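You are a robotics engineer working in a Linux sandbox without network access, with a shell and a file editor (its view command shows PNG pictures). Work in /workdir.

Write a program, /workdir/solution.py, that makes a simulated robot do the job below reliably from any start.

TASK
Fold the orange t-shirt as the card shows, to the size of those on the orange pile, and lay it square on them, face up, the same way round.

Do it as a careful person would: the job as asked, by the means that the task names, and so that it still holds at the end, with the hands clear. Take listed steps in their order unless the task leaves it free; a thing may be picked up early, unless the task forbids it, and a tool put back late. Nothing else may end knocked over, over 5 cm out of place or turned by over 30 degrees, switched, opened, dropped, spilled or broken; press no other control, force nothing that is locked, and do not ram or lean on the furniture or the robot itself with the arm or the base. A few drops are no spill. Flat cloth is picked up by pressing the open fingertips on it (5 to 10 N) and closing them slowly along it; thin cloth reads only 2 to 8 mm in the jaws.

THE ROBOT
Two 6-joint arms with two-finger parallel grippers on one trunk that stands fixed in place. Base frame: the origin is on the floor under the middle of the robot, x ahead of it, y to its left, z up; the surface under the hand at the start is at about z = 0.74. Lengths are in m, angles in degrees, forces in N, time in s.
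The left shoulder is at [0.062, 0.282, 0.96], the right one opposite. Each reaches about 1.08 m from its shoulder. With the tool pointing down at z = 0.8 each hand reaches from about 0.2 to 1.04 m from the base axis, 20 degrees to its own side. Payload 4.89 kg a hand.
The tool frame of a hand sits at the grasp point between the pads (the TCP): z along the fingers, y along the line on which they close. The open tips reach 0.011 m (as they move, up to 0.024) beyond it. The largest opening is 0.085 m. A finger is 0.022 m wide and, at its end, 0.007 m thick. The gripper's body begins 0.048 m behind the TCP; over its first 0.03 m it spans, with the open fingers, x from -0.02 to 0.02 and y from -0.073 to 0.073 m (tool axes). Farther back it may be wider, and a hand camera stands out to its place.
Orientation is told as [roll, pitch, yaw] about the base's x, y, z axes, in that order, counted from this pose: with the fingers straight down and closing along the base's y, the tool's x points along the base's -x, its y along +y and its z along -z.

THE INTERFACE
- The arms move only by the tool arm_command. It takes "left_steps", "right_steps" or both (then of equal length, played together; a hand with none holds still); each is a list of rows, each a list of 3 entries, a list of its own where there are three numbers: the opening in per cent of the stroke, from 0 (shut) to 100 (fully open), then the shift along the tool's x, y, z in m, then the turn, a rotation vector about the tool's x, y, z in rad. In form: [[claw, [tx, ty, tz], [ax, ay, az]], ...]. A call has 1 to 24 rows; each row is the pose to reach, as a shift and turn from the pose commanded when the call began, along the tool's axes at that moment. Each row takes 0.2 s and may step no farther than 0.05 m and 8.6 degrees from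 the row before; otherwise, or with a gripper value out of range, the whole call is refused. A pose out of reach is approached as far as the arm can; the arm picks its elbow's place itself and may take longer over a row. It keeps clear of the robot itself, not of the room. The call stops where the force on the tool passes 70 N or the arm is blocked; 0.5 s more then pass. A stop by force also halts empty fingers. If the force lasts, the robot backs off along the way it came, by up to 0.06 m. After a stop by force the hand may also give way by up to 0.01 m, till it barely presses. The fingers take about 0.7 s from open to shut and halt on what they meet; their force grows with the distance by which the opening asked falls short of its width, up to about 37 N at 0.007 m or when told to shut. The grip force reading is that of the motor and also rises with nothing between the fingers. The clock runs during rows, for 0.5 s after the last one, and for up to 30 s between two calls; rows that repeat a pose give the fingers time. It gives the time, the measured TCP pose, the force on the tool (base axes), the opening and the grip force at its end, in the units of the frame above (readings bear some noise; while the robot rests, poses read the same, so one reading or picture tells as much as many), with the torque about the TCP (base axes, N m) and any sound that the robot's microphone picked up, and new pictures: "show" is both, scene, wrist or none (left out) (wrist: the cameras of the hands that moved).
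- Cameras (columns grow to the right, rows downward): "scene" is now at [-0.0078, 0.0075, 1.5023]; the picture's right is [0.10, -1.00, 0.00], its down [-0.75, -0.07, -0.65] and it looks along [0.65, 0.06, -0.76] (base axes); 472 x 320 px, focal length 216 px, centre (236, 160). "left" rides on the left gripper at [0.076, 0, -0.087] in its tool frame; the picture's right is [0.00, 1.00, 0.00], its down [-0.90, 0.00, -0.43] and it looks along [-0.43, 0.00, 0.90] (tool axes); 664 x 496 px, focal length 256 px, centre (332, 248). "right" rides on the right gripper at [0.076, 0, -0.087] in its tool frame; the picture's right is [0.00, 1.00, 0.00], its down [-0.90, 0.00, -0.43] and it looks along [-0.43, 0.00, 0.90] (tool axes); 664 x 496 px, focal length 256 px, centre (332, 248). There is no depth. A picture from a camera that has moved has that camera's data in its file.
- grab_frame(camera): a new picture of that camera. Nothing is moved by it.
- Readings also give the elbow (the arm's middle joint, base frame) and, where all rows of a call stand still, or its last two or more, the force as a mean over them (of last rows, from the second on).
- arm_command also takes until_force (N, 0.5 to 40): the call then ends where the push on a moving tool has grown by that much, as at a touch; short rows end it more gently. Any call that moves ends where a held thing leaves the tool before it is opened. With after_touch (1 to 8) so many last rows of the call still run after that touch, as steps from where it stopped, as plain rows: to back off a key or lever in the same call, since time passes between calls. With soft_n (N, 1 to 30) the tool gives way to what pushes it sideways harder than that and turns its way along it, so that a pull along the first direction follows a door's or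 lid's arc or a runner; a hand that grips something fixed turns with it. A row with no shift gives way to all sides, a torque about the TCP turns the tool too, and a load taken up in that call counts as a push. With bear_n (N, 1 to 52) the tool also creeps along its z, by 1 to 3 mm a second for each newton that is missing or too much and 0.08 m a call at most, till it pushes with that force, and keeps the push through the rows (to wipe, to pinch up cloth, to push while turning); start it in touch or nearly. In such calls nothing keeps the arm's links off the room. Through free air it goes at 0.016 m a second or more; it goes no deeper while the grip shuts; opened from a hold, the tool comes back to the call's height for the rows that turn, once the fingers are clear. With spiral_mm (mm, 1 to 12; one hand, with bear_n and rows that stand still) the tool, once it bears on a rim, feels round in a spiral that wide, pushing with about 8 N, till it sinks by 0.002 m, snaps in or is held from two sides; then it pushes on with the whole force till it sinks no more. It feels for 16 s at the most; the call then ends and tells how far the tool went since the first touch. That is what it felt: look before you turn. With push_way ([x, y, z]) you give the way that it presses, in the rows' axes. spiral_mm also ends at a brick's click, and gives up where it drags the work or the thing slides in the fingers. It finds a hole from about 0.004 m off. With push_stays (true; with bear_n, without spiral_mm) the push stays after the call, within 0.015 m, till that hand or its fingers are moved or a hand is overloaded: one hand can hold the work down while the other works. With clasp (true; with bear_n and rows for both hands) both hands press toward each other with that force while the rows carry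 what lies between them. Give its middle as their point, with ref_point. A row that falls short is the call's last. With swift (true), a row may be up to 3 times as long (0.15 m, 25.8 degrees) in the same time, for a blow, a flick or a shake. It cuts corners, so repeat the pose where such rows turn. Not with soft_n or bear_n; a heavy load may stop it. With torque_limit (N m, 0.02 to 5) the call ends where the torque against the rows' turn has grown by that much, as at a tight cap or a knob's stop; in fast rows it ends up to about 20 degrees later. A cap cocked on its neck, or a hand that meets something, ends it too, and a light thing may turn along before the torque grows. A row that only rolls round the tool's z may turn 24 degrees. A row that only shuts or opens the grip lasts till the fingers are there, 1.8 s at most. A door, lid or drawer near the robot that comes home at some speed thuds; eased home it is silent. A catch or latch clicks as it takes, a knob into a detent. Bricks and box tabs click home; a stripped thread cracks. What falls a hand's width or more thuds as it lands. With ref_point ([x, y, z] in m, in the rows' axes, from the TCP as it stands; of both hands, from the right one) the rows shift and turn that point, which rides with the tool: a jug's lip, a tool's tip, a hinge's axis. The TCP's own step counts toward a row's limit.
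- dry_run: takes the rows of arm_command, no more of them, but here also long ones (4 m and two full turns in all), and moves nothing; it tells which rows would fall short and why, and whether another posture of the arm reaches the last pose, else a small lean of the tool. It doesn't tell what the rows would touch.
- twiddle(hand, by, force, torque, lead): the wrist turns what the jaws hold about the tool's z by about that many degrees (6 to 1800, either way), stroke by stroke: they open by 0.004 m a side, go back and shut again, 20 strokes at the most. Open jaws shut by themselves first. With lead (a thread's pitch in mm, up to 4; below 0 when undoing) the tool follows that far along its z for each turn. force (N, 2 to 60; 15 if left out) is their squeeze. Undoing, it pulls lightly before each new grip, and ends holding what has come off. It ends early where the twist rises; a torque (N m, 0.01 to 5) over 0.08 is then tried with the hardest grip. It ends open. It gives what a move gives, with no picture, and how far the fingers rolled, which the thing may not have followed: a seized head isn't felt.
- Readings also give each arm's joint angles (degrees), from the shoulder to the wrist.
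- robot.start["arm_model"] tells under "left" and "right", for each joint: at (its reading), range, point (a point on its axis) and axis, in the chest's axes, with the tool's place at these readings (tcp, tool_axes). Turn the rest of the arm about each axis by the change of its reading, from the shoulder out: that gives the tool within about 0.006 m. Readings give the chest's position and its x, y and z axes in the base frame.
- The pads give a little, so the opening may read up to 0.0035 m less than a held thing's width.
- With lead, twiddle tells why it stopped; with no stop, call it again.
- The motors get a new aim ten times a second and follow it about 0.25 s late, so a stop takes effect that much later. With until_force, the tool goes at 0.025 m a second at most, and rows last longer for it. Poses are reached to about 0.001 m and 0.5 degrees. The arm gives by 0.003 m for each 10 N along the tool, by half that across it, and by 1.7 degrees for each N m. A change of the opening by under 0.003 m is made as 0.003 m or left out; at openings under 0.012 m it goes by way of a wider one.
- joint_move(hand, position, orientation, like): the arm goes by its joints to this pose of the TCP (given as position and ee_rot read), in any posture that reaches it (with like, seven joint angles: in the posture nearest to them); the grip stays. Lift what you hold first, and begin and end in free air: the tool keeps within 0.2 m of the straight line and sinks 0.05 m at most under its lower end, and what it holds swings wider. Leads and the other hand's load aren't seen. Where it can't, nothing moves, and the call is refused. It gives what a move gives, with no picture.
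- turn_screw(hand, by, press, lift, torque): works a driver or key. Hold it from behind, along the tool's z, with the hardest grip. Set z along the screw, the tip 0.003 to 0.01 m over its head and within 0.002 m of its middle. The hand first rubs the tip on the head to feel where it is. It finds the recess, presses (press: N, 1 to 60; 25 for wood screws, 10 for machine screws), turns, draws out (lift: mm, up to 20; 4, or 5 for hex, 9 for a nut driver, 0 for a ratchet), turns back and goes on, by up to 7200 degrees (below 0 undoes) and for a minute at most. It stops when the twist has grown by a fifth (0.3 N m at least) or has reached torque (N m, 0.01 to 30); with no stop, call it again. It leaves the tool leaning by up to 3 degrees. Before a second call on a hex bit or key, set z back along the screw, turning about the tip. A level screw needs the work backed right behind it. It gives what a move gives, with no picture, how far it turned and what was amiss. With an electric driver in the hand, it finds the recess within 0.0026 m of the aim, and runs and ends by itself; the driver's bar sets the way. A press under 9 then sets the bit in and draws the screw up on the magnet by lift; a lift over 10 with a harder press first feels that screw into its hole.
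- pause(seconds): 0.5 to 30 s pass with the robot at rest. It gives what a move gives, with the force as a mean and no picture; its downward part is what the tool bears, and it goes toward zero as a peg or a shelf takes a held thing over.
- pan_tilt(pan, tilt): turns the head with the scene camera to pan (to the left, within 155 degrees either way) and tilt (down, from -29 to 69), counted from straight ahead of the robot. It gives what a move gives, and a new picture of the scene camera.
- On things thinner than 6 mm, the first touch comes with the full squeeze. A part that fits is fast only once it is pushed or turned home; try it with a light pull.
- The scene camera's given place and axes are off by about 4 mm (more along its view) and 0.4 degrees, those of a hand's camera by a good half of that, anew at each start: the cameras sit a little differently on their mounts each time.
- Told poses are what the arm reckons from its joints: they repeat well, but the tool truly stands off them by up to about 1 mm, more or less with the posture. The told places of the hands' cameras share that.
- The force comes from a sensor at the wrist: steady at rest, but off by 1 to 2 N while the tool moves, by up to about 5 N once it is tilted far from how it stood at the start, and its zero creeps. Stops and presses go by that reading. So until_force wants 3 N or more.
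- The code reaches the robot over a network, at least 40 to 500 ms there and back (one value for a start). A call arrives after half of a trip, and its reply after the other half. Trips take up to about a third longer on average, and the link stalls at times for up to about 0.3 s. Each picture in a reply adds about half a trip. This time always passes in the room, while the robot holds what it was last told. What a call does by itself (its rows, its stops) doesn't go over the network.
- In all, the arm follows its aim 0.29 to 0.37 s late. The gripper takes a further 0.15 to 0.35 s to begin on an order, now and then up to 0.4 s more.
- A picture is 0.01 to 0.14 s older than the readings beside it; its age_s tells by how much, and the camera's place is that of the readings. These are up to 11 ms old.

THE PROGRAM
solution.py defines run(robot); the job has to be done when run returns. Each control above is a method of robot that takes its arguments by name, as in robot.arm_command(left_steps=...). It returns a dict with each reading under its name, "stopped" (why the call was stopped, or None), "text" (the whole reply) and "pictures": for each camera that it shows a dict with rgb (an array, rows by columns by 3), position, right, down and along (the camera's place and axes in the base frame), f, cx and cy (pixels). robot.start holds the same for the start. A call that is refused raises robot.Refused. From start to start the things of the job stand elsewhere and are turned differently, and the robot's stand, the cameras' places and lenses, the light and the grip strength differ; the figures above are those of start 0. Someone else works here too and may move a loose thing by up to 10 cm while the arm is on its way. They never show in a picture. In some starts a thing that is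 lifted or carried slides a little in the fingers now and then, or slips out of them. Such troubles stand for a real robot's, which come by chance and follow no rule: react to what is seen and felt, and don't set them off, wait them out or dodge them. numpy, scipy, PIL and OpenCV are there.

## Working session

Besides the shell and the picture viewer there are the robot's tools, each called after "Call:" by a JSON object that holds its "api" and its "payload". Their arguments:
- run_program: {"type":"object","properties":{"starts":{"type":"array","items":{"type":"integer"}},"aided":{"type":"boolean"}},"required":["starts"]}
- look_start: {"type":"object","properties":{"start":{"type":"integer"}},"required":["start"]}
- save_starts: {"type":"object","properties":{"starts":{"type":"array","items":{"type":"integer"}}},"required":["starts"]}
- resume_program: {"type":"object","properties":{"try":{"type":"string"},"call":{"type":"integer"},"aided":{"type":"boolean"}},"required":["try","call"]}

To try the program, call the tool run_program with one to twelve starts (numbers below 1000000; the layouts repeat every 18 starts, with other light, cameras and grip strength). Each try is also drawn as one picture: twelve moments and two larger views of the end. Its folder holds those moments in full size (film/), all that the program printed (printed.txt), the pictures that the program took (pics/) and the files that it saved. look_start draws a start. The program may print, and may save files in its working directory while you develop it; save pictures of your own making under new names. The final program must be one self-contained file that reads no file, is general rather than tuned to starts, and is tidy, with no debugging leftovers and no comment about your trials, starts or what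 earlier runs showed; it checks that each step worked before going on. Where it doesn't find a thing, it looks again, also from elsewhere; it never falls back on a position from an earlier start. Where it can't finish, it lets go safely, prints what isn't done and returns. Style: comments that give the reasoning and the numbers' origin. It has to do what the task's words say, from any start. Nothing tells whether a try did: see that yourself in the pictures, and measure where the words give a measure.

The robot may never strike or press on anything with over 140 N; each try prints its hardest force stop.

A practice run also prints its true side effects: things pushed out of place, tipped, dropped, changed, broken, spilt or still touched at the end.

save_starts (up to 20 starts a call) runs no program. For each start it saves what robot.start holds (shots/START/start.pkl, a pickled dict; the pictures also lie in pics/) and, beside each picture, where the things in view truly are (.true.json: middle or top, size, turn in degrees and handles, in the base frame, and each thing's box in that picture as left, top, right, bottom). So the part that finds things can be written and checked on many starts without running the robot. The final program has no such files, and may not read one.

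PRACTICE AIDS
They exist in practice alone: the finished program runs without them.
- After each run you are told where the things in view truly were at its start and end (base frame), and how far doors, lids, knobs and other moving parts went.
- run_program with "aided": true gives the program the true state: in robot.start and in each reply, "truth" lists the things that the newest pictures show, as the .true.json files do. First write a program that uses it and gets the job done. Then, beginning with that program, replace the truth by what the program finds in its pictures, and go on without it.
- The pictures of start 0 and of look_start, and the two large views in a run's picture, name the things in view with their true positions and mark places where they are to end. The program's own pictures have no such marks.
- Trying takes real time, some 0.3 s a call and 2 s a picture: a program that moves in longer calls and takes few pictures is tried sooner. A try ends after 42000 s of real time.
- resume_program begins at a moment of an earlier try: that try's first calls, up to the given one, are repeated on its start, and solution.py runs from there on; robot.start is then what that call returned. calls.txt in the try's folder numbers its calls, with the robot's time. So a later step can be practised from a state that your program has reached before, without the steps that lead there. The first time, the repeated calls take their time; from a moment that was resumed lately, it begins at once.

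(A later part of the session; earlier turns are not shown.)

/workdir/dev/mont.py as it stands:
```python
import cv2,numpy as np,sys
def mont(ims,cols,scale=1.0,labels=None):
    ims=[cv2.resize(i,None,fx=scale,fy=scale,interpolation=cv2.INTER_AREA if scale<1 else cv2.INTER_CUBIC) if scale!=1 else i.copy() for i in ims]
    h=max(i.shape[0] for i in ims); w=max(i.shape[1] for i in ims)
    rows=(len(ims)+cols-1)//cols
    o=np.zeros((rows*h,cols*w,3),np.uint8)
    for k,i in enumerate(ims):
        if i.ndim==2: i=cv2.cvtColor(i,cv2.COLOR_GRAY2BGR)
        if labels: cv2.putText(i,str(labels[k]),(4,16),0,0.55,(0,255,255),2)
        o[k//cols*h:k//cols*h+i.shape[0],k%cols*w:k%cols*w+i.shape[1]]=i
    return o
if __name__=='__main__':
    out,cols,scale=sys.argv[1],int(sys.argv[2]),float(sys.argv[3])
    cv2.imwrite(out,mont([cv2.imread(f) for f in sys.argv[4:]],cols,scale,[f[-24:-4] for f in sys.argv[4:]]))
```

```bash
cd /workdir; cat dev/src/c_arms.py dev/src/z_run.py; cat dev/mk.sh dev/harness.py dev/e5.py dev/e7.py
```

```text
# -------------------------------------------------------------------- arms

def stretch(hand, position, axes):
    """Distance from shoulder to wrist that this pose asks for; the arm has 0.817 m.

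    The links are those of the robot's arm model: the first axis stands at
    (0.06, +-0.42, 0.96), the wrist lies 0.134 m inward of the arm's plane, and its
    last two links are 0.100 and 0.242 m long.
    """
    wrist = position - 0.242 * axes[:, 2] - (0.06, 0.42 * SIDE[hand], 0.96)
    swing = np.arctan2(wrist[1], wrist[0]) + SIDE[hand] * np.arcsin(0.134 / np.hypot(*wrist[:2]))
    ahead = np.array([np.cos(swing), np.sin(swing), 0.0])
    joint = wrist - 0.100 * unit(np.cross(axes[:, 2], np.cross(Z, ahead)))
    return float(np.hypot(joint @ ahead, joint[2]))


def tips_at(point, axes, lift=0.0):
    """TCP for finger tips over this point, their lowest corner `lift` above the table."""
    corner = 0.011 * abs(axes[2, 0]) + 0.007 * abs(axes[2, 1])
    return flat(point, TABLE + lift + corner) - TIP * axes[:, 2]


def leaned(hand, point, axes, most=30):
    """These axes, leaned about the closing line just as far as the reach calls for.
    Leaning about that line keeps both finger tips at one height."""
    tries = [about(axes[:, 1], a) @ axes for a in sorted(range(-most, most + 1, 2), key=abs)]
    needs = [stretch(hand, tips_at(point, a, 0.03), a) for a in tries]
    return next((a for a, need in zip(tries, needs) if need < 0.803), tries[int(np.argmin(needs))])


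def reaching(hand, tips, axes):
    """These axes, turned away from the shoulder just as far as the reach calls for."""
    out = unit(flat(tips - (0.06, 0.42 * SIDE[hand], 0)))
    # The arm is longest with the fingers 21 degrees below level, turned a little inward.
    best = about(Z, -8 * SIDE[hand]) @ unit(out - 0.38 * Z)
    most = np.degrees(np.arccos(axes[:, 2] @ best))
    tries = [about(np.cross(axes[:, 2], best), a) @ axes for a in np.arange(0, most, 2)]
    return next((a for a in tries if stretch(hand, tips - TIP * a[:, 2], a) < 0.810), tries[-1])


def closing_along(direction, near_yaw):
    """Fingers down and closing along this direction, in the nearer of the two ways."""
    return down(near_yaw + wrap(heading(direction) - 90 - near_yaw, 180))


class Arms:
    """Moves the hands to poses given in the base frame, as (position, axes, opening)."""

    def __init__(self, robot):
        self.robot, self.reply = robot, robot.start
        self.aim = {hand: (*self.pose(hand), 100.0) for hand in HANDS}
        self.pressed = set()

    def pose(self, hand):
        turn = Rotation.from_euler("xyz", self.reply[hand + "_ee_rot"], degrees=True)
        return np.array(self.reply[hand + "_position"]), turn.as_matrix() @ down()

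    def width(self, hand):
        return self.reply[hand + "_grip_width"]

    def force(self, hand):
        return np.array(self.reply[hand + "_wrist_force"])

    def unloaded(self, hand):
        """The measured pose, less what a load bends the arm: 0.15 mm for each newton
        across the tool and twice that along it."""
        position, axes = self.pose(hand)
        force = self.force(hand)
        if np.linalg.norm(force) > 3:
            position = position - 0.00015 * (force + axes[:, 2] * (force @ axes[:, 2]))
        return position, axes

    def rows(self, hand, path):
        origin, base, _ = self.aim[hand]
        return [[float(opening), (base.T @ (position - origin)).tolist(),
                 Rotation.from_matrix(base.T @ axes).as_rotvec().tolist()]
                for position, axes, opening in path]

    def plan(self, goals, step):
        """Cut the way through each hand's goals into rows within a row's limits.
        What a goal leaves out (or gives as None) stays as it is."""
        paths = {hand: [self.aim[hand]] for hand in goals}
        for stage in zip(*goals.values()):
            legs, count = {}, 1
            for hand, goal in zip(goals, stage):
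                old = paths[hand][-1]
                new = [o if g is None else g for o, g in zip(old, (*goal, None, None, None))]
                shift = np.array(new[0]) - old[0]
                turn = Rotation.from_matrix(old[1].T @ new[1]).as_rotvec()
                legs[hand] = old, shift, turn, new[2] - old[2]
                count = max(count, np.linalg.norm(shift) / step, np.degrees(np.linalg.norm(turn)) / 8.0)
            count = int(np.ceil(count - 1e-6))
            for hand, (old, shift, turn, grip) in legs.items():
                paths[hand] += [(old[0] + shift * t, old[1] @ Rotation.from_rotvec(turn * t).as_matrix(),
                                 old[2] + grip * t) for t in np.arange(1, count + 1) / count]
        return {hand: path[1:] for hand, path in paths.items()}

    def move(self, goals, step=0.045, **options):
        """Play the goals of one hand or both together. Tells whether they got there."""
        paths = self.plan(goals, step)
        for first in range(0, len(next(iter(paths.values()))), 24):
            parts = {hand: path[first:first + 24] for hand, path in paths.items()}
            self.reply = self.robot.arm_command(
                **{hand + "_steps": self.rows(hand, part) for hand, part in parts.items()}, **options)
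            cut_short = bool(self.reply["stopped"]) or "out of reach" in self.reply["text"]
            worst = 0.0
            for hand, part in parts.items():
                position, axes, opening = part[-1]
                reached, turned = self.unloaded(hand)
                if "bear_n" in options:     # the tool sets its own depth
                    position = position + axes[:, 2] * ((reached - position) @ axes[:, 2])
                miss = np.linalg.norm(reached - position)
                # After a press the robot's aim is known only to some 5 mm, until the hand is free again.
                touching = "bear_n" in options or np.linalg.norm(self.force(hand)) > 4
                astray = cut_short or miss > 0.005 or hand in self.pressed and not touching
                self.pressed = self.pressed | {hand} if touching else self.pressed - {hand}
                self.aim[hand] = (reached, turned, opening) if astray else (position, axes, opening)
                worst = max(worst, miss)
            if self.reply["stopped"] or worst > 0.015:
                return False
        return True

    def go(self, goals, step=0.045, **options):
        if not self.move(goals, step, **options):
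            raise Trouble("a hand was stopped on its way or could not reach")

    def raised(self, hand, by):
        return (self.aim[hand][0] + by * Z,)

    def picture(self, hand):
        return self.robot.grab_frame(camera=hand)["pictures"][hand]


def run(robot):
    job = Job(robot)
#!/bin/bash
# usage: mk.sh experiment.py   (no argument: the clean program)
cd /workdir/dev
if [ -z "$1" ]; then cat src/*.py > ../solution.py; else cat src/*.py harness.py "$1" > ../solution.py; fi
python -m py_compile ../solution.py && rm -rf ../__pycache__


# ======================= development harness =======================
import time as _time, builtins as _b
_LOG=open('log.txt','w')
def print(*a,**k): _b.print(*a,file=_LOG,**k); _LOG.flush()
np.set_printoptions(precision=4, suppress=True, linewidth=170)
class Spy:
    def __init__(s, robot):
        s.r=robot; s.start=robot.start; s.Refused=robot.Refused; s.t0=_time.time(); s.cams=(); s.n=0
        if robot.start['time']>0: s.start=robot.pause(seconds=0.5)
    def truth(s,r):
        for t in r.get('truth') or []:
            if t['name']=='orange t-shirt': print('   truth',{k:v for k,v in t.items() if k not in('name','box')})
    def arm_command(s, **kw):
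        r=s.r.arm_command(**kw); s.n+=1
        hs=[h for h in HANDS if h+'_steps' in kw]
        print('#%d t%.1f real %.0f n%d %s'%(s.n,r['time'],_time.time()-s.t0,len(kw[hs[0]+'_steps']),{k:v for k,v in kw.items() if 'steps' not in k} or ''),
              *['| %s %s %s F%s w%.4f g%.0f'%(h[0],r[h+'_position'],r[h+'_ee_rot'],r[h+'_wrist_force'],r[h+'_grip_width'],r[h+'_finger_force']) for h in hs])
        extra=[l[:300] for l in r['text'].split('\n') if any(w in l for w in ('short','stopped','sound','heard','left the','slip','slid'))]
        if extra or r['stopped']: print('      >>',r['stopped'],extra)
        if s.cams and min(r[h+'_position'][2] for h in hs)<1.09 or s.cams and r[hs[0]+'_grip_width']<0.02:
            for c in s.cams:
                if c=='scene' or c in hs: s.r.grab_frame(camera=c); s.n+=1
        return r
    def grab_frame(s, **kw):
        r=s.r.grab_frame(**kw); s.n+=1
        if r['pictures'][kw['camera']]['position'][2]>1.05: s.truth(r)
        return r
    def __getattr__(s,k):
        s.n+=1
        return getattr(s.r,k)
def begin(robot, cams=(), **known):
    spy=Spy(robot); spy.cams=cams; job=Job(spy)
    for h in HANDS:
        w=spy.start[h+'_grip_width']; job.arms.aim[h]=(*job.arms.unloaded(h), 0 if w<0.025 else min(100,w/0.0853*100))
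    job.__dict__.update(known)
    return job
_STARTS=np.array([[0.568, 0.294, 1.051, 0.533, -0.175, 0.993], [0.633, 0.145, 1.063, 0.681, -0.369, 1.049], [0.593, 0.248, 1.072, 0.601, -0.357, 0.986], [0.568, 0.229, 0.996, 0.633, -0.233, 1.05], [0.724, 0.347, 0.987, 0.654, -0.288, 0.985], [0.696, 0.35, 1.002, 0.521, -0.294, 1.023], [0.499, 0.255, 1.034, 0.548, -0.295, 1.035], [0.549, 0.113, 1.061, 0.503, -0.319, 1.04], [0.501, 0.252, 1.087, 0.712, -0.318, 0.986], [0.633, 0.357, 0.989, 0.608, -0.11, 1.044], [0.54, 0.148, 0.997, 0.534, -0.259, 1.016], [0.602, 0.186, 1.05, 0.63, -0.276, 0.989], [0.692, 0.283, 1.029, 0.564, -0.242, 1.079], [0.631, 0.219, 1.087, 0.543, -0.297, 1.077], [0.658, 0.146, 0.997, 0.616, -0.396, 1.087], [0.678, 0.294, 1.042, 0.641, -0.298, 1.028], [0.535, 0.168, 1.075, 0.659, -0.363, 1.018], [0.571, 0.378, 0.997, 0.538, -0.156, 1.012]])
def layout(robot): return int(np.argmin(np.linalg.norm(_STARTS-(robot.start['left_position']+robot.start['right_position']),axis=1)))
V={0:{},
1:dict(drag=0.06,top=0.34,start=-0.08,hem_inset=0.010),
2:dict(drag=0.08,top=0.33,start=-0.10,hem_inset=0.02,bite=(30,0.045,0.006,0.02,0.003)),
3:dict(drag=0.06,top=0.33,start=-0.11,side_low=0.024,hem_low=0.036),
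4:dict(drag=0.08,top=0.35,start=-0.06,hem_along=0.45,hem_sweep=0.02,bite=(30,0.055,0.006,0.025,0.003)),
5:dict(drag=0.09,top=0.32,start=-0.12,hem_in=0.016,hem_open=24,bite_in=0.02),
6:dict(top=0.35,start=-0.09,side_in=0.018,side_open=32,hem_roll=25,bite_in=0.036),
7:dict(bite_in=0.02,half_hem=0.098),
8:dict(drag=0.05,top=0.33,start=-0.10,half=0.10,half_hem=0.098,hem_roll=45),
9:dict(top=0.32,start=-0.13,hem_inset=0.02,side_low=0.016),
10:dict(drag=0.06,top=0.32,start=-0.12,side_in=0.018,side_open=32,hem_in=0.024,hem_open=36,lay_first=0.03),
11:dict(drag=0.08,top=0.345,start=-0.09,hem_along=0.47,hem_inset=0.026,lay_z=0.028)}
def run(robot):
    P.update(V.get(layout(robot),{}))
    job=begin(robot)
    try: job.do()
    except Exception as e:
        import traceback; print(traceback.format_exc()); _b.print('ERR',repr(e))
def run(robot):
    job=begin(robot)
    try: job.do()
    except Exception as e:
        import traceback; print(traceback.format_exc()); _b.print('ERR',repr(e))
```

```bash
cd /workdir; cat dev/src/d_job.py
```

```text
# ----------------------------------------------------------------- the job

ASKEW = 21.0
EMPTY = 0.0008
P = dict(arc=0.225, open1=36, drag=0.07, high1=0.065, touch1=0.055,
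         across=0.160, in2=0.011, open2=32, slack2=0.004, start=-0.09, top=0.335, pitch2=25, step2=0.03,
         side_in=0.014, side_open=24, side_roll=35, half=0.102, half_hem=0.101, side_low=0.020, side_sweep=0.03, side_arc=0.75,
         tip_in=0.012, hem_along=0.462,
         press=4, hem_roll=35, hem_in=0.02, hem_open=28, hem_inset=0.014, nose=0.243, hem_low=0.03, hem_sweep=0.03,
         bite=(20, 0.052, 0.006, 0.028, 0.003), bite_splay=6, bite_in=0.028,
         hang=-0.008, lay_slack=0.0, lay_first=0.015, lay_last=0.036, lay_pitch=20, lay_splay=12, lay_z=0.022, slide=(0.09, -0.06, 0.37, -0.06))


def aloft(hand, position):
    """The point near this one from which a hand can cross the card and the pile.
    The right hand has to keep low while it is under the left arm's elbow."""
    x, y, z = position
    if hand == "right":
        return np.array([min(x, 0.70), min(y, -0.06), max(z, 0.94)])
    return np.array([min(x, 0.81), y, max(z, 0.90)])


class Job:
    def __init__(self, robot):
        self.arms = Arms(robot)
        self.pile = None

    # ---- looking

    def overview(self, y=0.13):
        """Raise both hands and return the left hand's picture of the whole table."""
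        arms = self.arms
        goals = {"left": (np.array([0.64, y, 1.21]), about(Y, -3) @ down(), 100),
                 "right": (np.array([0.61, -0.42 if self.pile is None else self.pile.at(0.12, 0)[1], 1.10]), down(), 100)}
        arms.go({hand: [(aloft(hand, arms.aim[hand][0]),), goal, goal] for hand, goal in goals.items()})
        return arms.picture("left")

    def patches_on_table(self, pic):
        outlines = [(onto(pic, patch, CLOTH), patch) for patch in orange_patches(pic)]
        return [patch for outline, patch in outlines
                if outline[:, 0].min() < self.far - 0.05 and outline[:, 1].min() < self.left - 0.05]

    def shirt_in(self, pic, z=CLOTH):
        outlines = [onto(pic, patch, z) for patch in self.patches_on_table(pic)]
        outlines = [o for o in outlines if self.pile is None or inside(o, self.pile.at(0.12, 0))[0] < 0]
        return resampled(max(outlines, key=area))

    def find_pile(self, shirt):
        pic = self.arms.picture("right")
        outlines = [onto(pic, patch, 0.765) for patch in self.patches_on_table(pic)]
        pile = max((o for o in outlines if inside(shirt, o.mean(0))[0] < -0.05), key=area)
        self.pile, self.length, self.width = boxed(pile, 0)
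        self.pile_left = pile[:, 1].max()

    def survey(self):
        pic = self.overview()
        self.near, self.far, self.left = table_edges(pic)
        self.card = card_edge(pic, self.near, self.far, self.left)
        shirt = self.shirt_in(pic)
        self.find_pile(shirt)
        self.place = Frame((self.far - 0.547, max(self.pile_left + 0.232, self.card + 0.142, min(self.left - 0.338, 0.012))), ASKEW)
        return shirt

    # ---- cloth handling

    def press(self, hands, force):
        arms = self.arms
        for _ in range(8):
            arms.move({hand: [(), (), ()] for hand in hands}, bear_n=force)
            if all(arms.force(hand)[2] > 0.6 * force for hand in hands):
                return
        raise Trouble("no touch")

    def pinch(self, grips, opening, lift=0.004, least=EMPTY, creep=0.005):
        """Press the open tips on the cloth at each hand's (point, axes, inward) and shut them."""
        arms, hands = self.arms, list(grips)
        arms.go({hand: [(aloft(hand, tips_at(point, axes)), axes, opening)] for hand, (point, axes, _) in grips.items()})
        for _ in range(3):
            arms.go({hand: [(tips_at(point, axes, 0.04), axes, opening), (tips_at(point, axes, lift),)]
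                     for hand, (point, axes, _) in grips.items()})
            self.press(grips, 7)
            arms.move({hand: [(None, None, 0)] for hand in grips}, bear_n=7)
            grips = {hand: (point + creep * inward, axes, inward) for hand, (point, axes, inward) in grips.items()
                     if arms.width(hand) < least}
            if not grips:
                arms.go({hand: [arms.raised(hand, 0.014)] for hand in hands}, step=0.007)
                return
            least = EMPTY
            print("note retry", list(grips))
            arms.go({hand: [arms.raised(hand, 0.03)] for hand in grips})
        raise Trouble("no pinch")

    def fold(self, grips, lines, way, roll, low, sweep, arc, opening, lift=0.004):
        arms = self.arms
        self.pinch({hand: (*grip[:2], way) for hand, grip in grips.items()}, opening, lift)
        hinge, goals, away = np.cross(Z, flat(way)), {}, {}
        for hand, (point, axes, upright) in grips.items():
            travel = 2 * (lines[hand] - point) @ way
            rolled = [about(hinge, a) @ about(flat(way), b) @ upright for a in range(roll, -1, -5) for b in (0, 8, -8, 16, -16)]
            last = next((a for a in rolled if stretch(hand, tips_at(point + way * (travel + sweep), a, 0.06), a) < 0.803), axes)
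            turn = Rotation.from_matrix(last @ axes.T).as_rotvec()
            goals[hand] = []
            for t in np.linspace(0, 1, 9)[1:]:
                turned = Rotation.from_rotvec(turn * t).as_matrix() @ axes
                height = arc * travel / 2 * np.sin(np.pi * t) + low * t
                goals[hand].append((tips_at(point + way * travel * (1 - np.cos(np.pi * t)) / 2, turned, height), turned))
            end = goals[hand][-1][0]
            away[hand] = [(end + flat(sweep * way),), (end + flat((sweep + 0.01) * way, 0.04),)]
        arms.go(goals, step=0.03)
        arms.go({hand: [(None, None, 35)] for hand in HANDS})
        arms.go(away, step=0.02)

    def slide(self, now, goal, spots):
        arms = self.arms

        def pose(hand, t, lift):
            frame = Frame(now.origin + t * (goal.origin - now.origin), now.angle + t * (goal.angle - now.angle))
            along, across, yaw, lean = spots[hand]
            axes = down(frame.angle + yaw)
            axes = about(axes[:, 1], lean) @ axes
            return tips_at(frame.at(along, across), axes, lift), axes, 30

        arms.go({hand: [(aloft(hand, pose(hand, 0, 0)[0]), *pose(hand, 0, 0)[1:]), pose(hand, 0, 0.07), pose(hand, 0, 0.009)] for hand in HANDS})
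        self.press(HANDS, P["press"])
        lifts = {hand: arms.aim[hand][0][2] - pose(hand, 0, 0)[0][2] for hand in HANDS}
        arms.move({hand: [pose(hand, t, lifts[hand]) for t in (1 / 3, 2 / 3, 1)] for hand in HANDS}, step=0.015, bear_n=P["press"])
        arms.go({hand: [arms.raised(hand, 0.05)] for hand in HANDS}, step=0.025)

    # ---- step 1

    def face_down(self, shirt):
        arms = self.arms
        lines = dict(zip(("right", "left"), shoulder_lines(shirt)))
        grips = {}
        for hand, line in lines.items():
            k = len(line) - 1 - int((0.258 - P["arc"]) / 0.002)
            along = unit(line[k + 8] - line[k - 16])
            inward = SIDE[hand] * np.array([-along[1], along[0]])
            point = line[k] + 0.006 * inward
            axes = closing_along(along, 20 * SIDE[hand])
            grips[hand] = point, leaned(hand, point, about(axes[:, 1], -16) @ axes), inward
        self.pinch(grips, P["open1"])
        held = (0.146, 0.223)
        hang = HEM[0] - held[0] + 0.03
        frame = Frame(self.place.origin - (P["drag"], 0.3 * P["drag"]), ASKEW)

        def holding(hand, along, height, pitch):
            axes = about(Z, frame.angle) @ about(Y, -pitch) @ down(15 * SIDE[hand])
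            point = flat(frame.at(along, SIDE[hand] * held[1]), TABLE + height)
            axes = reaching(hand, point + 0.009 * axes[:, 2], axes)
            return point - 0.015 * axes[:, 2], axes

        out = (self.far - 0.015 - frame.at(0, -held[1])[0]) / frame.u[0]
        arms.go({hand: [arms.raised(hand, 0.05), holding(hand, 0.32, 0.30, 35),
                        holding(hand, out, hang + P["high1"], 60), (), (), ()] for hand in HANDS})
        arms.go({hand: [holding(hand, out - P["touch1"], hang, 60), holding(hand, held[0] + 0.14, 0.15, 45),
                        holding(hand, held[0] + 0.03, 0.05, 35), holding(hand, held[0], 0.025, 30)]
                 for hand in HANDS}, step=0.035)
        arms.go({hand: [(None, None, 40)] for hand in HANDS})
        arms.go({hand: [holding(hand, held[0] - 0.02, 0.07, 25), holding(hand, held[0], 0.14, 15)] for hand in HANDS})
        return frame

    def spread(self, now):
        arms, frame = self.arms, self.place
        held, across, top, pitch = HEM[0] - P["in2"], P["across"], P["top"], P["pitch2"]
        crease = 0.142
        grips = {}
        for hand in HANDS:
            point = now.at(held, SIDE[hand] * across)
            grips[hand] = point, leaned(hand, point, down(now.angle)), -now.u
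        self.pinch(grips, P["open2"], least=0.0015, creep=0.002)

        def holding(hand, frame, along, height, pitch=None):
            point = frame.at(along, SIDE[hand] * (across - P["slack2"]))
            axes = down(frame.angle)
            axes = leaned(hand, point, axes) if pitch is None else about(flat(frame.v), -pitch) @ axes
            return tips_at(point, axes, height), axes

        arms.go({hand: [holding(hand, now, held - 0.02, 0.06), holding(hand, now, crease + 0.20, 0.24, pitch),
                        holding(hand, now, crease + P["start"], top, pitch), (), (), ()] for hand in HANDS})
        arms.go({hand: [holding(hand, now, crease + 0.14, top - 0.05, pitch), holding(hand, frame, 0.36, 0.14, 28),
                        holding(hand, frame, held - 0.04, 0.035), holding(hand, frame, held, 0.010)] for hand in HANDS}, step=P["step2"])
        arms.go({hand: [(None, None, 40)] for hand in HANDS})
        arms.go({hand: [arms.raised(hand, 0.05)] for hand in HANDS}, step=0.025)
        return frame

    # ---- step 2

    def side_in(self, frame, shirt, side):
        edge = frame.local(shirt) * (1, side)
        sleeve = edge[(edge[:, 0] < 0.28) & (edge[:, 1] > 0.12)]
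        for across in np.arange(sleeve[:, 1].max() - P["side_in"], 0.13, -0.001):
            chord = sleeve[sleeve[:, 1] > across - 0.011, 0]
            if np.ptp(chord) > 0.02 + 2 * P["tip_in"]:
                break
        cuff = frame.at((chord.min() + chord.max()) / 2, side * across)
        band = edge[(abs(edge[:, 0] - P["hem_along"]) < 0.015) & (edge[:, 1] > 0)]
        hem = frame.at(P["hem_along"], side * (np.median(band[:, 1]) - P["side_in"]))
        grips = {}
        for hand, point in (("right", cuff), ("left", hem)):
            grips[hand] = point, leaned(hand, point, down(frame.angle)), down(frame.angle)
        self.fold(grips, {"right": frame.at(0, side * (P["half"] + 0.004)), "left": frame.at(0, side * (P["half_hem"] + 0.004))}, -side * frame.v,
                  P["side_roll"], P["side_low"], P["side_sweep"], P["side_arc"], P["side_open"])

    # ---- step 3

    def strip_in(self, outline, guess):
        """The frame and width of the shirt with its sides folded in, from its hem and its sides."""
        frame = guess
        for _ in range(3):
            along, across = frame.local(outline).T
            middle = (along > 0.1) & (along < 0.44)
            sides = [np.polyfit(along[keep], across[keep], 1) for keep in (middle & (across > 0), middle & (across < 0))]
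            slope, offset = np.mean(sides, 0)
            hem = np.median(along[(along > 0.4) & (abs(across) < 0.07)])
            frame = Frame(frame.at(hem - HEM[0], offset), frame.angle + np.degrees(slope))
        print("strip", frame.origin, frame.angle, np.polyval(sides[0] - sides[1], [0.1, 0.44]), along.min())
        return frame

    def square_up(self, strip):
        goal = Frame((self.near - 0.006, max(0.0, self.pile_left + 0.15, self.card + 0.17)), 0)
        self.slide(strip, goal, {"right": (*P["slide"][:2], 0, 0), "left": (*P["slide"][2:], 0, 0)})
        return goal

    def hem_to_top(self, strip, outline):
        edge, grips = strip.local(outline), {}
        hem = np.median(edge[(edge[:, 0] > 0.35) & (abs(edge[:, 1]) < 0.07), 0])
        for hand in HANDS:
            across = edge[:, 1] * SIDE[hand]
            side = np.median(across[(abs(edge[:, 0] - hem + 0.03) < 0.015) & (across > 0)])
            point = strip.at(hem - P["hem_in"], SIDE[hand] * (side - P["hem_inset"]))
            upright = about(flat(strip.u), -8 * SIDE[hand]) @ down(strip.angle - 90)
            grips[hand] = point, reaching(hand, flat(point, TABLE + 0.04), upright), upright
        self.fold(grips, dict.fromkeys(HANDS, strip.at(P["nose"] + 0.0025, 0)), -strip.u, P["hem_roll"], P["hem_low"], P["hem_sweep"], 0.75, P["hem_open"], 0.008)

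    # ---- step 4

    def bite(self, pack, length, across):
        arms, goals = self.arms, {}
        for hand in HANDS:
            pitch, gap, beyond, final, rise = P["bite"]
            axes = about(Z, pack.angle) @ about(Y, pitch) @ about(X, -SIDE[hand] * P["bite_splay"]) @ down(-90 * SIDE[hand])
            outward = axes[:, 1] * np.sign(axes[:2, 1] @ pack.u)

            def pose(along, lift, gap):
                tips = TIP - 0.013 * (gap / 0.085) ** 2
                low = 0.011 * abs(axes[2, 0]) + 0.007 * abs(axes[2, 1])
                finger = flat(pack.at(along, SIDE[hand] * across), TABLE + lift + low)
                return finger - gap / 2 * outward - tips * axes[:, 2], axes, gap / 0.00085

            first = length + beyond
            goals[hand] = [(aloft(hand, pose(first, 0, gap)[0] - 0.05 * X), axes, gap / 0.00085), pose(first, 0.04, gap), pose(first, 0.001, gap)]
            goals[hand] += [pose(first + t * (length - final - first), rise * t * t - 0.001, gap * (1 - t))
                            for t in (0.12, 0.24, 0.36, 0.48, 0.6, 0.72, 1)]
        arms.go({hand: goal[:3] for hand, goal in goals.items()})
        arms.go({hand: [()] for hand in HANDS})
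        arms.move({hand: goal[3:-1] for hand, goal in goals.items()})
        arms.move({hand: goal[-1:] for hand, goal in goals.items()})

    def turn_over(self, pack, length, width):
        arms, across = self.arms, width / 2 - P["bite_in"]
        self.bite(pack, length, across)
        hang, top = length + P["hang"], 0.781

        def holding(hand, frame, along, z, pitch):
            point = flat(frame.at(along, SIDE[hand] * (across - P["lay_slack"])), z)
            axes = about(Z, frame.angle) @ about(Y, -pitch) @ about(X, -SIDE[hand] * (P["lay_splay"] if frame is self.pile and hand == "left" else P["bite_splay"])) @ down(-90 * SIDE[hand])
            axes = reaching(hand, point, axes)
            return point - TIP * axes[:, 2], axes

        back = P["bite"][0]
        arms.go({hand: [arms.raised(hand, 0.02)] for hand in HANDS}, step=0.01)
        arms.go({hand: [holding(hand, pack, length - 0.035, TABLE + 0.06, -back), holding(hand, pack, 0.14, TABLE + 0.19, 0),
                        holding(hand, pack, 0.10, top + hang + 0.04, 15)] for hand in HANDS}, step=0.03)
        last = (self.length - length - 0.015) / 2 + P["lay_last"] - 0.012
        first = next(a for a in np.arange(self.length + P["lay_first"], 0.1, -0.004)
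                     if stretch("left", *holding("left", self.pile, a, top + hang + 0.03, 35)) < 0.8125)
        print("note lay", first, last)
        arms.go({hand: [holding(hand, self.pile, first - 0.08, top + hang + 0.04, 30)] for hand in HANDS}, step=0.03)
        arms.picture("right"), arms.picture("scene")
        arms.go({hand: [holding(hand, self.pile, first, top + hang + 0.03, 35), (), ()] for hand in HANDS}, step=0.02)
        arms.go({hand: [holding(hand, self.pile, first, top + hang, 35), holding(hand, self.pile, last + 0.55 * hang, top + 0.62 * hang, 30),
                        holding(hand, self.pile, last + 0.2 * hang, top + 0.28 * hang, P["lay_pitch"]),
                        holding(hand, self.pile, last + 0.012, top + P["lay_z"], P["lay_pitch"])] for hand in HANDS}, step=0.02)
        arms.go({hand: [(None, None, 45)] for hand in HANDS})
        arms.go({hand: [(arms.aim[hand][0] - flat(0.035 * self.pile.u, -0.01),), (arms.aim[hand][0] - flat(0.045 * self.pile.u, -0.08),)]
                 for hand in HANDS}, step=0.02)

    def do(self):
        shirt = self.survey()
        frame = self.face_down(shirt)
        frame, _ = fitted(BODY, self.shirt_in(self.overview()), frame)
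        frame = self.spread(frame)
        shirt = self.shirt_in(self.overview())
        frame, _ = fitted(BODY, shirt, frame)
        self.side_in(frame, shirt, -1)
        shirt = self.shirt_in(self.overview())
        frame, _ = fitted(BODY[BODY[:, 1] > -0.09], shirt, frame)
        self.side_in(frame, shirt, 1)
        strip = self.square_up(self.strip_in(self.shirt_in(self.overview()), frame))
        shirt = self.shirt_in(self.overview())
        strip = self.strip_in(shirt, strip)
        self.hem_to_top(strip, shirt)
        shirt = self.shirt_in(self.overview(), 0.748)
        edge = strip.local(shirt)
        nose = edge[(edge[:, 0] > 0.15) & (abs(edge[:, 1]) < 0.08)]
        slope, length = np.polyfit(nose[:, 1], nose[:, 0], 1)
        sides = [np.median(edge[(abs(edge[:, 0] - length + 0.04) < 0.02) & (edge[:, 1] * s > 0), 1]) for s in (1, -1)]
        pack, width = Frame(strip.at(0, np.mean(sides)), strip.angle), sides[0] - sides[1]
        print("pack", pack.origin, pack.angle, length, width, slope)
        self.find_pile(shirt)
        self.turn_over(pack, length, width)
        self.overview()
        self.arms.picture("right")
```

```bash
cd /workdir; ls runs | tail -30; ls runs/024_start45; cat runs/024_start45/log.txt | cut -c1-260 | head -40; cat dev/fit.py dev/st.py dev/fin.py dev/lg.py
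```

```text
022_start24
022_start25
022_start26
022_start27
022_start28
022_start29
023_start18
023_start19
023_start20
023_start21
023_start22
023_start23
023_start24
023_start25
023_start26
023_start27
023_start28
023_start29
024_start36
024_start37
024_start38
024_start39
024_start40
024_start41
024_start42
024_start43
024_start44
024_start45
024_start46
024_start47
calls.txt
film.png
log.txt
printed.txt
solution.py
#1 t2.5 real 4 n9  | l [0.6391, 0.1299, 1.2102] [-0.1, -3.0, 0.1] F[-0.3, 0.0, 0.0] w0.0853 g0 | r [0.6097, -0.4202, 1.0998] [0.1, 0.0, 0.0] F[0.1, -0.8, -0.1] w0.0853 g0
   truth {'centre': [0.682, 0.113, 0.751], 'corners': [[0.616, 0.28, 0.742], [0.563, -0.072, 0.742], [0.785, -0.092, 0.742], [0.857, 0.197, 0.749]], 'top_z': 0.792, 'own_corners': [[0.553, 0.219, 0.742], [0.563, -0.072, 0.742], [0.795, -0.085, 0.741], [0.628, 
   truth {'centre': [0.682, 0.113, 0.751], 'corners': [[0.616, 0.28, 0.742], [0.563, -0.072, 0.742], [0.785, -0.092, 0.742], [0.857, 0.197, 0.749]], 'top_z': 0.792, 'own_corners': [[0.553, 0.219, 0.742], [0.563, -0.072, 0.742], [0.795, -0.085, 0.741], [0.628, 
#4 t5.8 real 11 n10  | l [0.6475, 0.2627, 0.9002] [-0.2, -16.0, 76.1] F[0.1, 0.1, 0.1] w0.0308 g0 | r [0.7001, -0.0601, 0.9396] [0.0, -16.1, -27.0] F[-0.5, -0.3, 0.5] w0.0313 g0
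#5 t7.6 real 21 n5  | l [0.6475, 0.2624, 0.7704] [0.0, -16.0, 76.0] F[-0.5, 0.0, -0.1] w0.0308 g0 | r [0.7941, -0.0597, 0.7711] [0.0, -16.0, -26.9] F[-0.5, -0.2, 1.1] w0.0313 g0
#6 t8.9 real 57 n3 {'bear_n': 7} | l [0.6486, 0.2643, 0.7672] [-0.3, -15.9, 76.1] F[-1.3, -0.7, 8.5] w0.0308 g0 | r [0.7952, -0.0606, 0.7671] [0.0, -16.1, -27.0] F[-1.8, 0.3, 7.6] w0.0313 g1
#7 t14.7 real 245 n1 {'bear_n': 7} | l [0.6488, 0.2642, 0.7679] [-0.4, -15.9, 76.1] F[0.0, 1.2, 8.3] w0.0035 g10 | r [0.7958, -0.0603, 0.7672] [0.1, -16.0, -27.0] F[-0.8, -0.4, 8.1] w0.0032 g36
#8 t15.8 real 276 n2  | l [0.6478, 0.2649, 0.7779] [-0.1, -15.9, 76.0] F[0.0, 0.1, 0.0] w0.0035 g10 | r [0.7951, -0.0607, 0.7776] [0.0, -15.9, -27.0] F[-0.8, -0.1, -0.2] w0.0032 g35
#9 t20.4 real 387 n24  | l [0.5913, 0.8445, 1.0399] [-9.9, -32.7, 41.8] F[-0.4, 1.1, -1.8] w0.0035 g9 | r [0.7529, 0.4137, 1.0266] [53.0, -41.9, -7.9] F[-0.2, 3.2, -2.1] w0.0027 g36
      >> None ['right hand out of reach, approached as far as the arm can: row 16 (row 16: joint 3 at its end (1 is at the shoulder); short by 0.014 m and 2.0 degrees)']
Traceback (most recent call last):
  File "solution.py", line 741, in run
    try: job.do()
         ~~~~~~^^
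  File "solution.py", line 660, in do
    frame = self.face_down(shirt)
  File "solution.py", line 523, in face_down
    arms.go({hand: [arms.raised(hand, 0.05), holding(hand, 0.32, 0.30, 35),
    ~~~~~~~^^^^^^^^^^^^^^^^^^^^^^^^^^^^^^^^^^^^^^^^^^^^^^^^^^^^^^^^^^^^^^^^
  File "solution.py", line 361, in go
    raise Trouble("a hand was stopped on its way or could not reach")
<run_path>.Trouble: a hand was stopped on its way or could not reach

import glob,sys,cv2,numpy as np
from viz import load,ortho
from mont import mont
exec(''.join(open(f).read() for f in sorted(glob.glob('/workdir/dev/src/*.py'))))
def overviews(R): return [load(x) for x in sorted(glob.glob(R+'/pics/*left.png')) if '/000_' not in x and load(x)['position'][2]>1.25]
def runs(g): return sorted(glob.glob('/workdir/runs/%s'%g),key=lambda s:(s.split('_start')[0],int(s.split('start')[-1])))
def shirt(p,z=CLOTH):
    o=[onto(p,x,z) for x in orange_patches(p)]
    return resampled(max([x for x in o if x[:,1].mean()>-0.2 and x[:,0].min()<0.9],key=area))
"""st.py run_glob index x0,x1,y0,y1 cols scale: the index-th overview picture, rectified and cropped"""
import sys,glob,cv2,numpy as np
from viz import load,ortho
from mont import mont
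ims=[];lab=[]; b=eval(sys.argv[3])
for R in sorted(glob.glob('/workdir/runs/%s'%sys.argv[1]),key=lambda s:(s.split('_start')[0],int(s.split('start')[-1]))):
    f=[x for x in sorted(glob.glob(R+'/pics/*left.png')) if '/000_' not in x and load(x)['position'][2]>1.25]
    for k in sys.argv[2].split(','):
        if int(k)>=len(f): continue
        ims.append(ortho(load(f[int(k)]),z=0.745,x=b[:2],y=b[2:],res=0.001,grid=False)); lab.append(R.split('/')[-1].replace('_start',':'))
cv2.imwrite('/workdir/dev/out/a.png',mont(ims,int(sys.argv[4]),float(sys.argv[5]),lab))
"""fin.py run_glob [cols] [scale]: last right picture, rectified round the pile, with the pile's true box"""
import sys,glob,cv2,json,re,numpy as np
from viz import load,ortho
from mont import mont
from mock import things,rect
ims=[];lab=[]
for R in sorted(glob.glob('/workdir/runs/%s'%sys.argv[1]),key=lambda s:(s.split('_start')[0],int(s.split('start')[-1]))):
    f=sorted(glob.glob(R+'/pics/*.png'))[-1]
    if 'right' not in f: continue
    n=int(R.split('start')[-1]); t=things(n%18)['folded orange t-shirttop']; c=t['centre']
    x=(c[0]-0.18,c[0]+0.19); y=(c[1]-0.17,c[1]+0.17)
    o=ortho(load(f),z=0.795,x=x,y=y,res=0.0008,grid=False)
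    b=rect(c,t['yaw']+90,0.244,0.215); cv2.polylines(o,[np.int32(np.c_[(y[1]-b[:,1])/0.0008,(x[1]-b[:,0])/0.0008])],True,(255,120,0),1,cv2.LINE_AA)
    ims.append(o); lab.append(R.split('/')[-1].replace('_start',':'))
cv2.imwrite('/workdir/dev/out/a.png',mont(ims,int(sys.argv[2]) if len(sys.argv)>2 else 4,float(sys.argv[3]) if len(sys.argv)>3 else 0.9,lab))
"""compact view of pinches etc: lg.py run [starts]"""
import sys,re,glob
for R in sorted(glob.glob('/workdir/runs/%s_start*'%sys.argv[1]),key=lambda s:int(s.split('start')[-1])):
    if len(sys.argv)>2 and R.split('start')[-1] not in sys.argv[2:]: continue
    out=[]; prev=None
    for l in open(R+'/log.txt'):
        if l.startswith('#'):
            w=re.findall(r' w([\d.]+)',l); z=re.findall(r'[lr] \[[^,]+, [^,]+, ([^\]]+)\]',l); F=re.findall(r'F\[[^,]+, [^,]+, ([^\]]+)\]',l)
            if "'bear_n': 7" in l and ' n1 ' in l: out.append('%s pinch(%s)'%(l.split()[0],'/'.join('%.1f'%(1000*float(x)) for x in w)))
            last=l.split()[:4]
        elif '>>' in l: out.append(last[0]+' >>'+l.strip()[3:130])
        elif l.startswith('   truth'):
            t=re.search(r"'top_z': ([\d.]+)",l).group(1)
            if not out or out[-1]!='z'+t: out.append('z'+t)
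        elif l.split(' ')[0] in('strip','pack','note'): out.append('['+re.sub(r'(\.\d{3})\d+',r'\1',l.strip())+']')
    print(R.split('_')[-1],last[3],'s:',' '.join(out))
```

View /workdir/runs/024_start36/film.png

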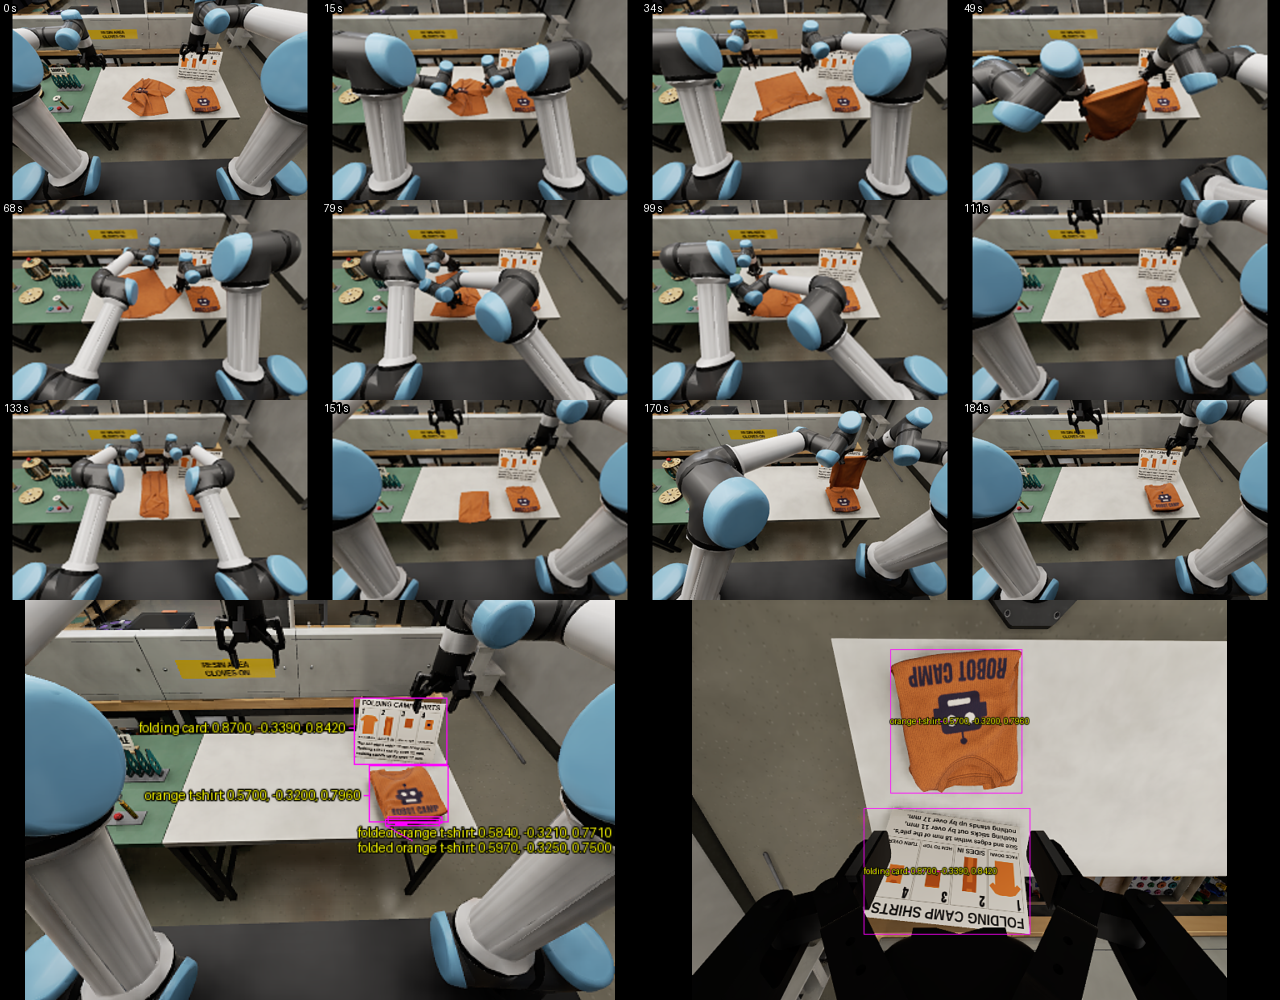

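```bash
cd /workdir/dev; cat > endv.py <<'E'
"""endv.py run_glob: crops of the end views in film.png"""
import sys,glob,cv2,numpy as np
from mont import mont
ims=[];lab=[]
for R in sorted(glob.glob('/workdir/runs/%s'%sys.argv[1]),key=lambda s:int(s.split('start')[-1])):
    im=cv2.imread(R+'/film.png'); ims.append(im[600:900,800:1120]); lab.append(R.split('start')[-1])
cv2.imwrite('/workdir/dev/out/a.png',mont(ims,4,1.3,lab))
E
python endv.py '024_*'; cat viz.py mont.py; cat ../runs/024_start45/printed.txt | head
```

```text
import numpy as np, cv2, pickle, json, glob, sys
def load(png):
    d=json.load(open(png[:-4]+'.json')); d={k:(np.array(v) if isinstance(v,list) else v) for k,v in d.items()}
    d['rgb']=cv2.imread(png)[:,:,::-1].copy(); return d
def project(pic,P):
    d=np.asarray(P,float)-pic['position']; z=d@pic['along']
    return pic['cx']+pic['f']*(d@pic['right'])/z-0.5, pic['cy']+pic['f']*(d@pic['down'])/z-0.5
def ortho(pic,z=0.742,x=(0.38,1.08),y=(-0.65,0.55),res=0.001,grid=True):
    X,Y=np.meshgrid(np.arange(x[1],x[0],-res),np.arange(y[1],y[0],-res),indexing='ij')
    u,v=project(pic,np.dstack([X,Y,np.full_like(X,z)]))
    o=cv2.remap(pic['rgb'],u.astype('f4'),v.astype('f4'),cv2.INTER_CUBIC)[:,:,::-1].copy()
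    if grid:
        g=o.copy()
        for gx in np.arange(np.ceil(x[0]*20)/20,x[1],0.05):
            r=int(round((x[1]-gx)/res)); cv2.line(g,(0,r),(o.shape[1],r),(255,255,0),1); cv2.putText(o,'%.2f'%gx,(0,r-2),0,0.4,(255,0,0),1)
        for gy in np.arange(np.ceil(y[0]*20)/20,y[1],0.05):
            c=int(round((y[1]-gy)/res)); cv2.line(g,(c,0),(c,o.shape[0]),(255,255,0),1); cv2.putText(o,'%.2f'%gy,(c+2,o.shape[0]-4),0,0.4,(255,0,0),1)
        o=cv2.addWeighted(o,0.75,g,0.25,0)
    return o
if __name__=='__main__':
    cv2.imwrite('/workdir/dev/out/a.png',ortho(load(sys.argv[1]),float(sys.argv[2]) if len(sys.argv)>2 else 0.742))
import cv2,numpy as np,sys
def mont(ims,cols,scale=1.0,labels=None):
    ims=[cv2.resize(i,None,fx=scale,fy=scale,interpolation=cv2.INTER_AREA if scale<1 else cv2.INTER_CUBIC) if scale!=1 else i.copy() for i in ims]
    h=max(i.shape[0] for i in ims); w=max(i.shape[1] for i in ims)
    rows=(len(ims)+cols-1)//cols
    o=np.zeros((rows*h,cols*w,3),np.uint8)
    for k,i in enumerate(ims):
        if i.ndim==2: i=cv2.cvtColor(i,cv2.COLOR_GRAY2BGR)
        if labels: cv2.putText(i,str(labels[k]),(4,16),0,0.55,(0,255,255),2)
        o[k//cols*h:k//cols*h+i.shape[0],k%cols*w:k%cols*w+i.shape[1]]=i
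    return o
if __name__=='__main__':
    out,cols,scale=sys.argv[1],int(sys.argv[2]),float(sys.argv[3])
    cv2.imwrite(out,mont([cv2.imread(f) for f in sys.argv[4:]],cols,scale,[f[-24:-4] for f in sys.argv[4:]]))
ERR Trouble('a hand was stopped on its way or could not reach')
```

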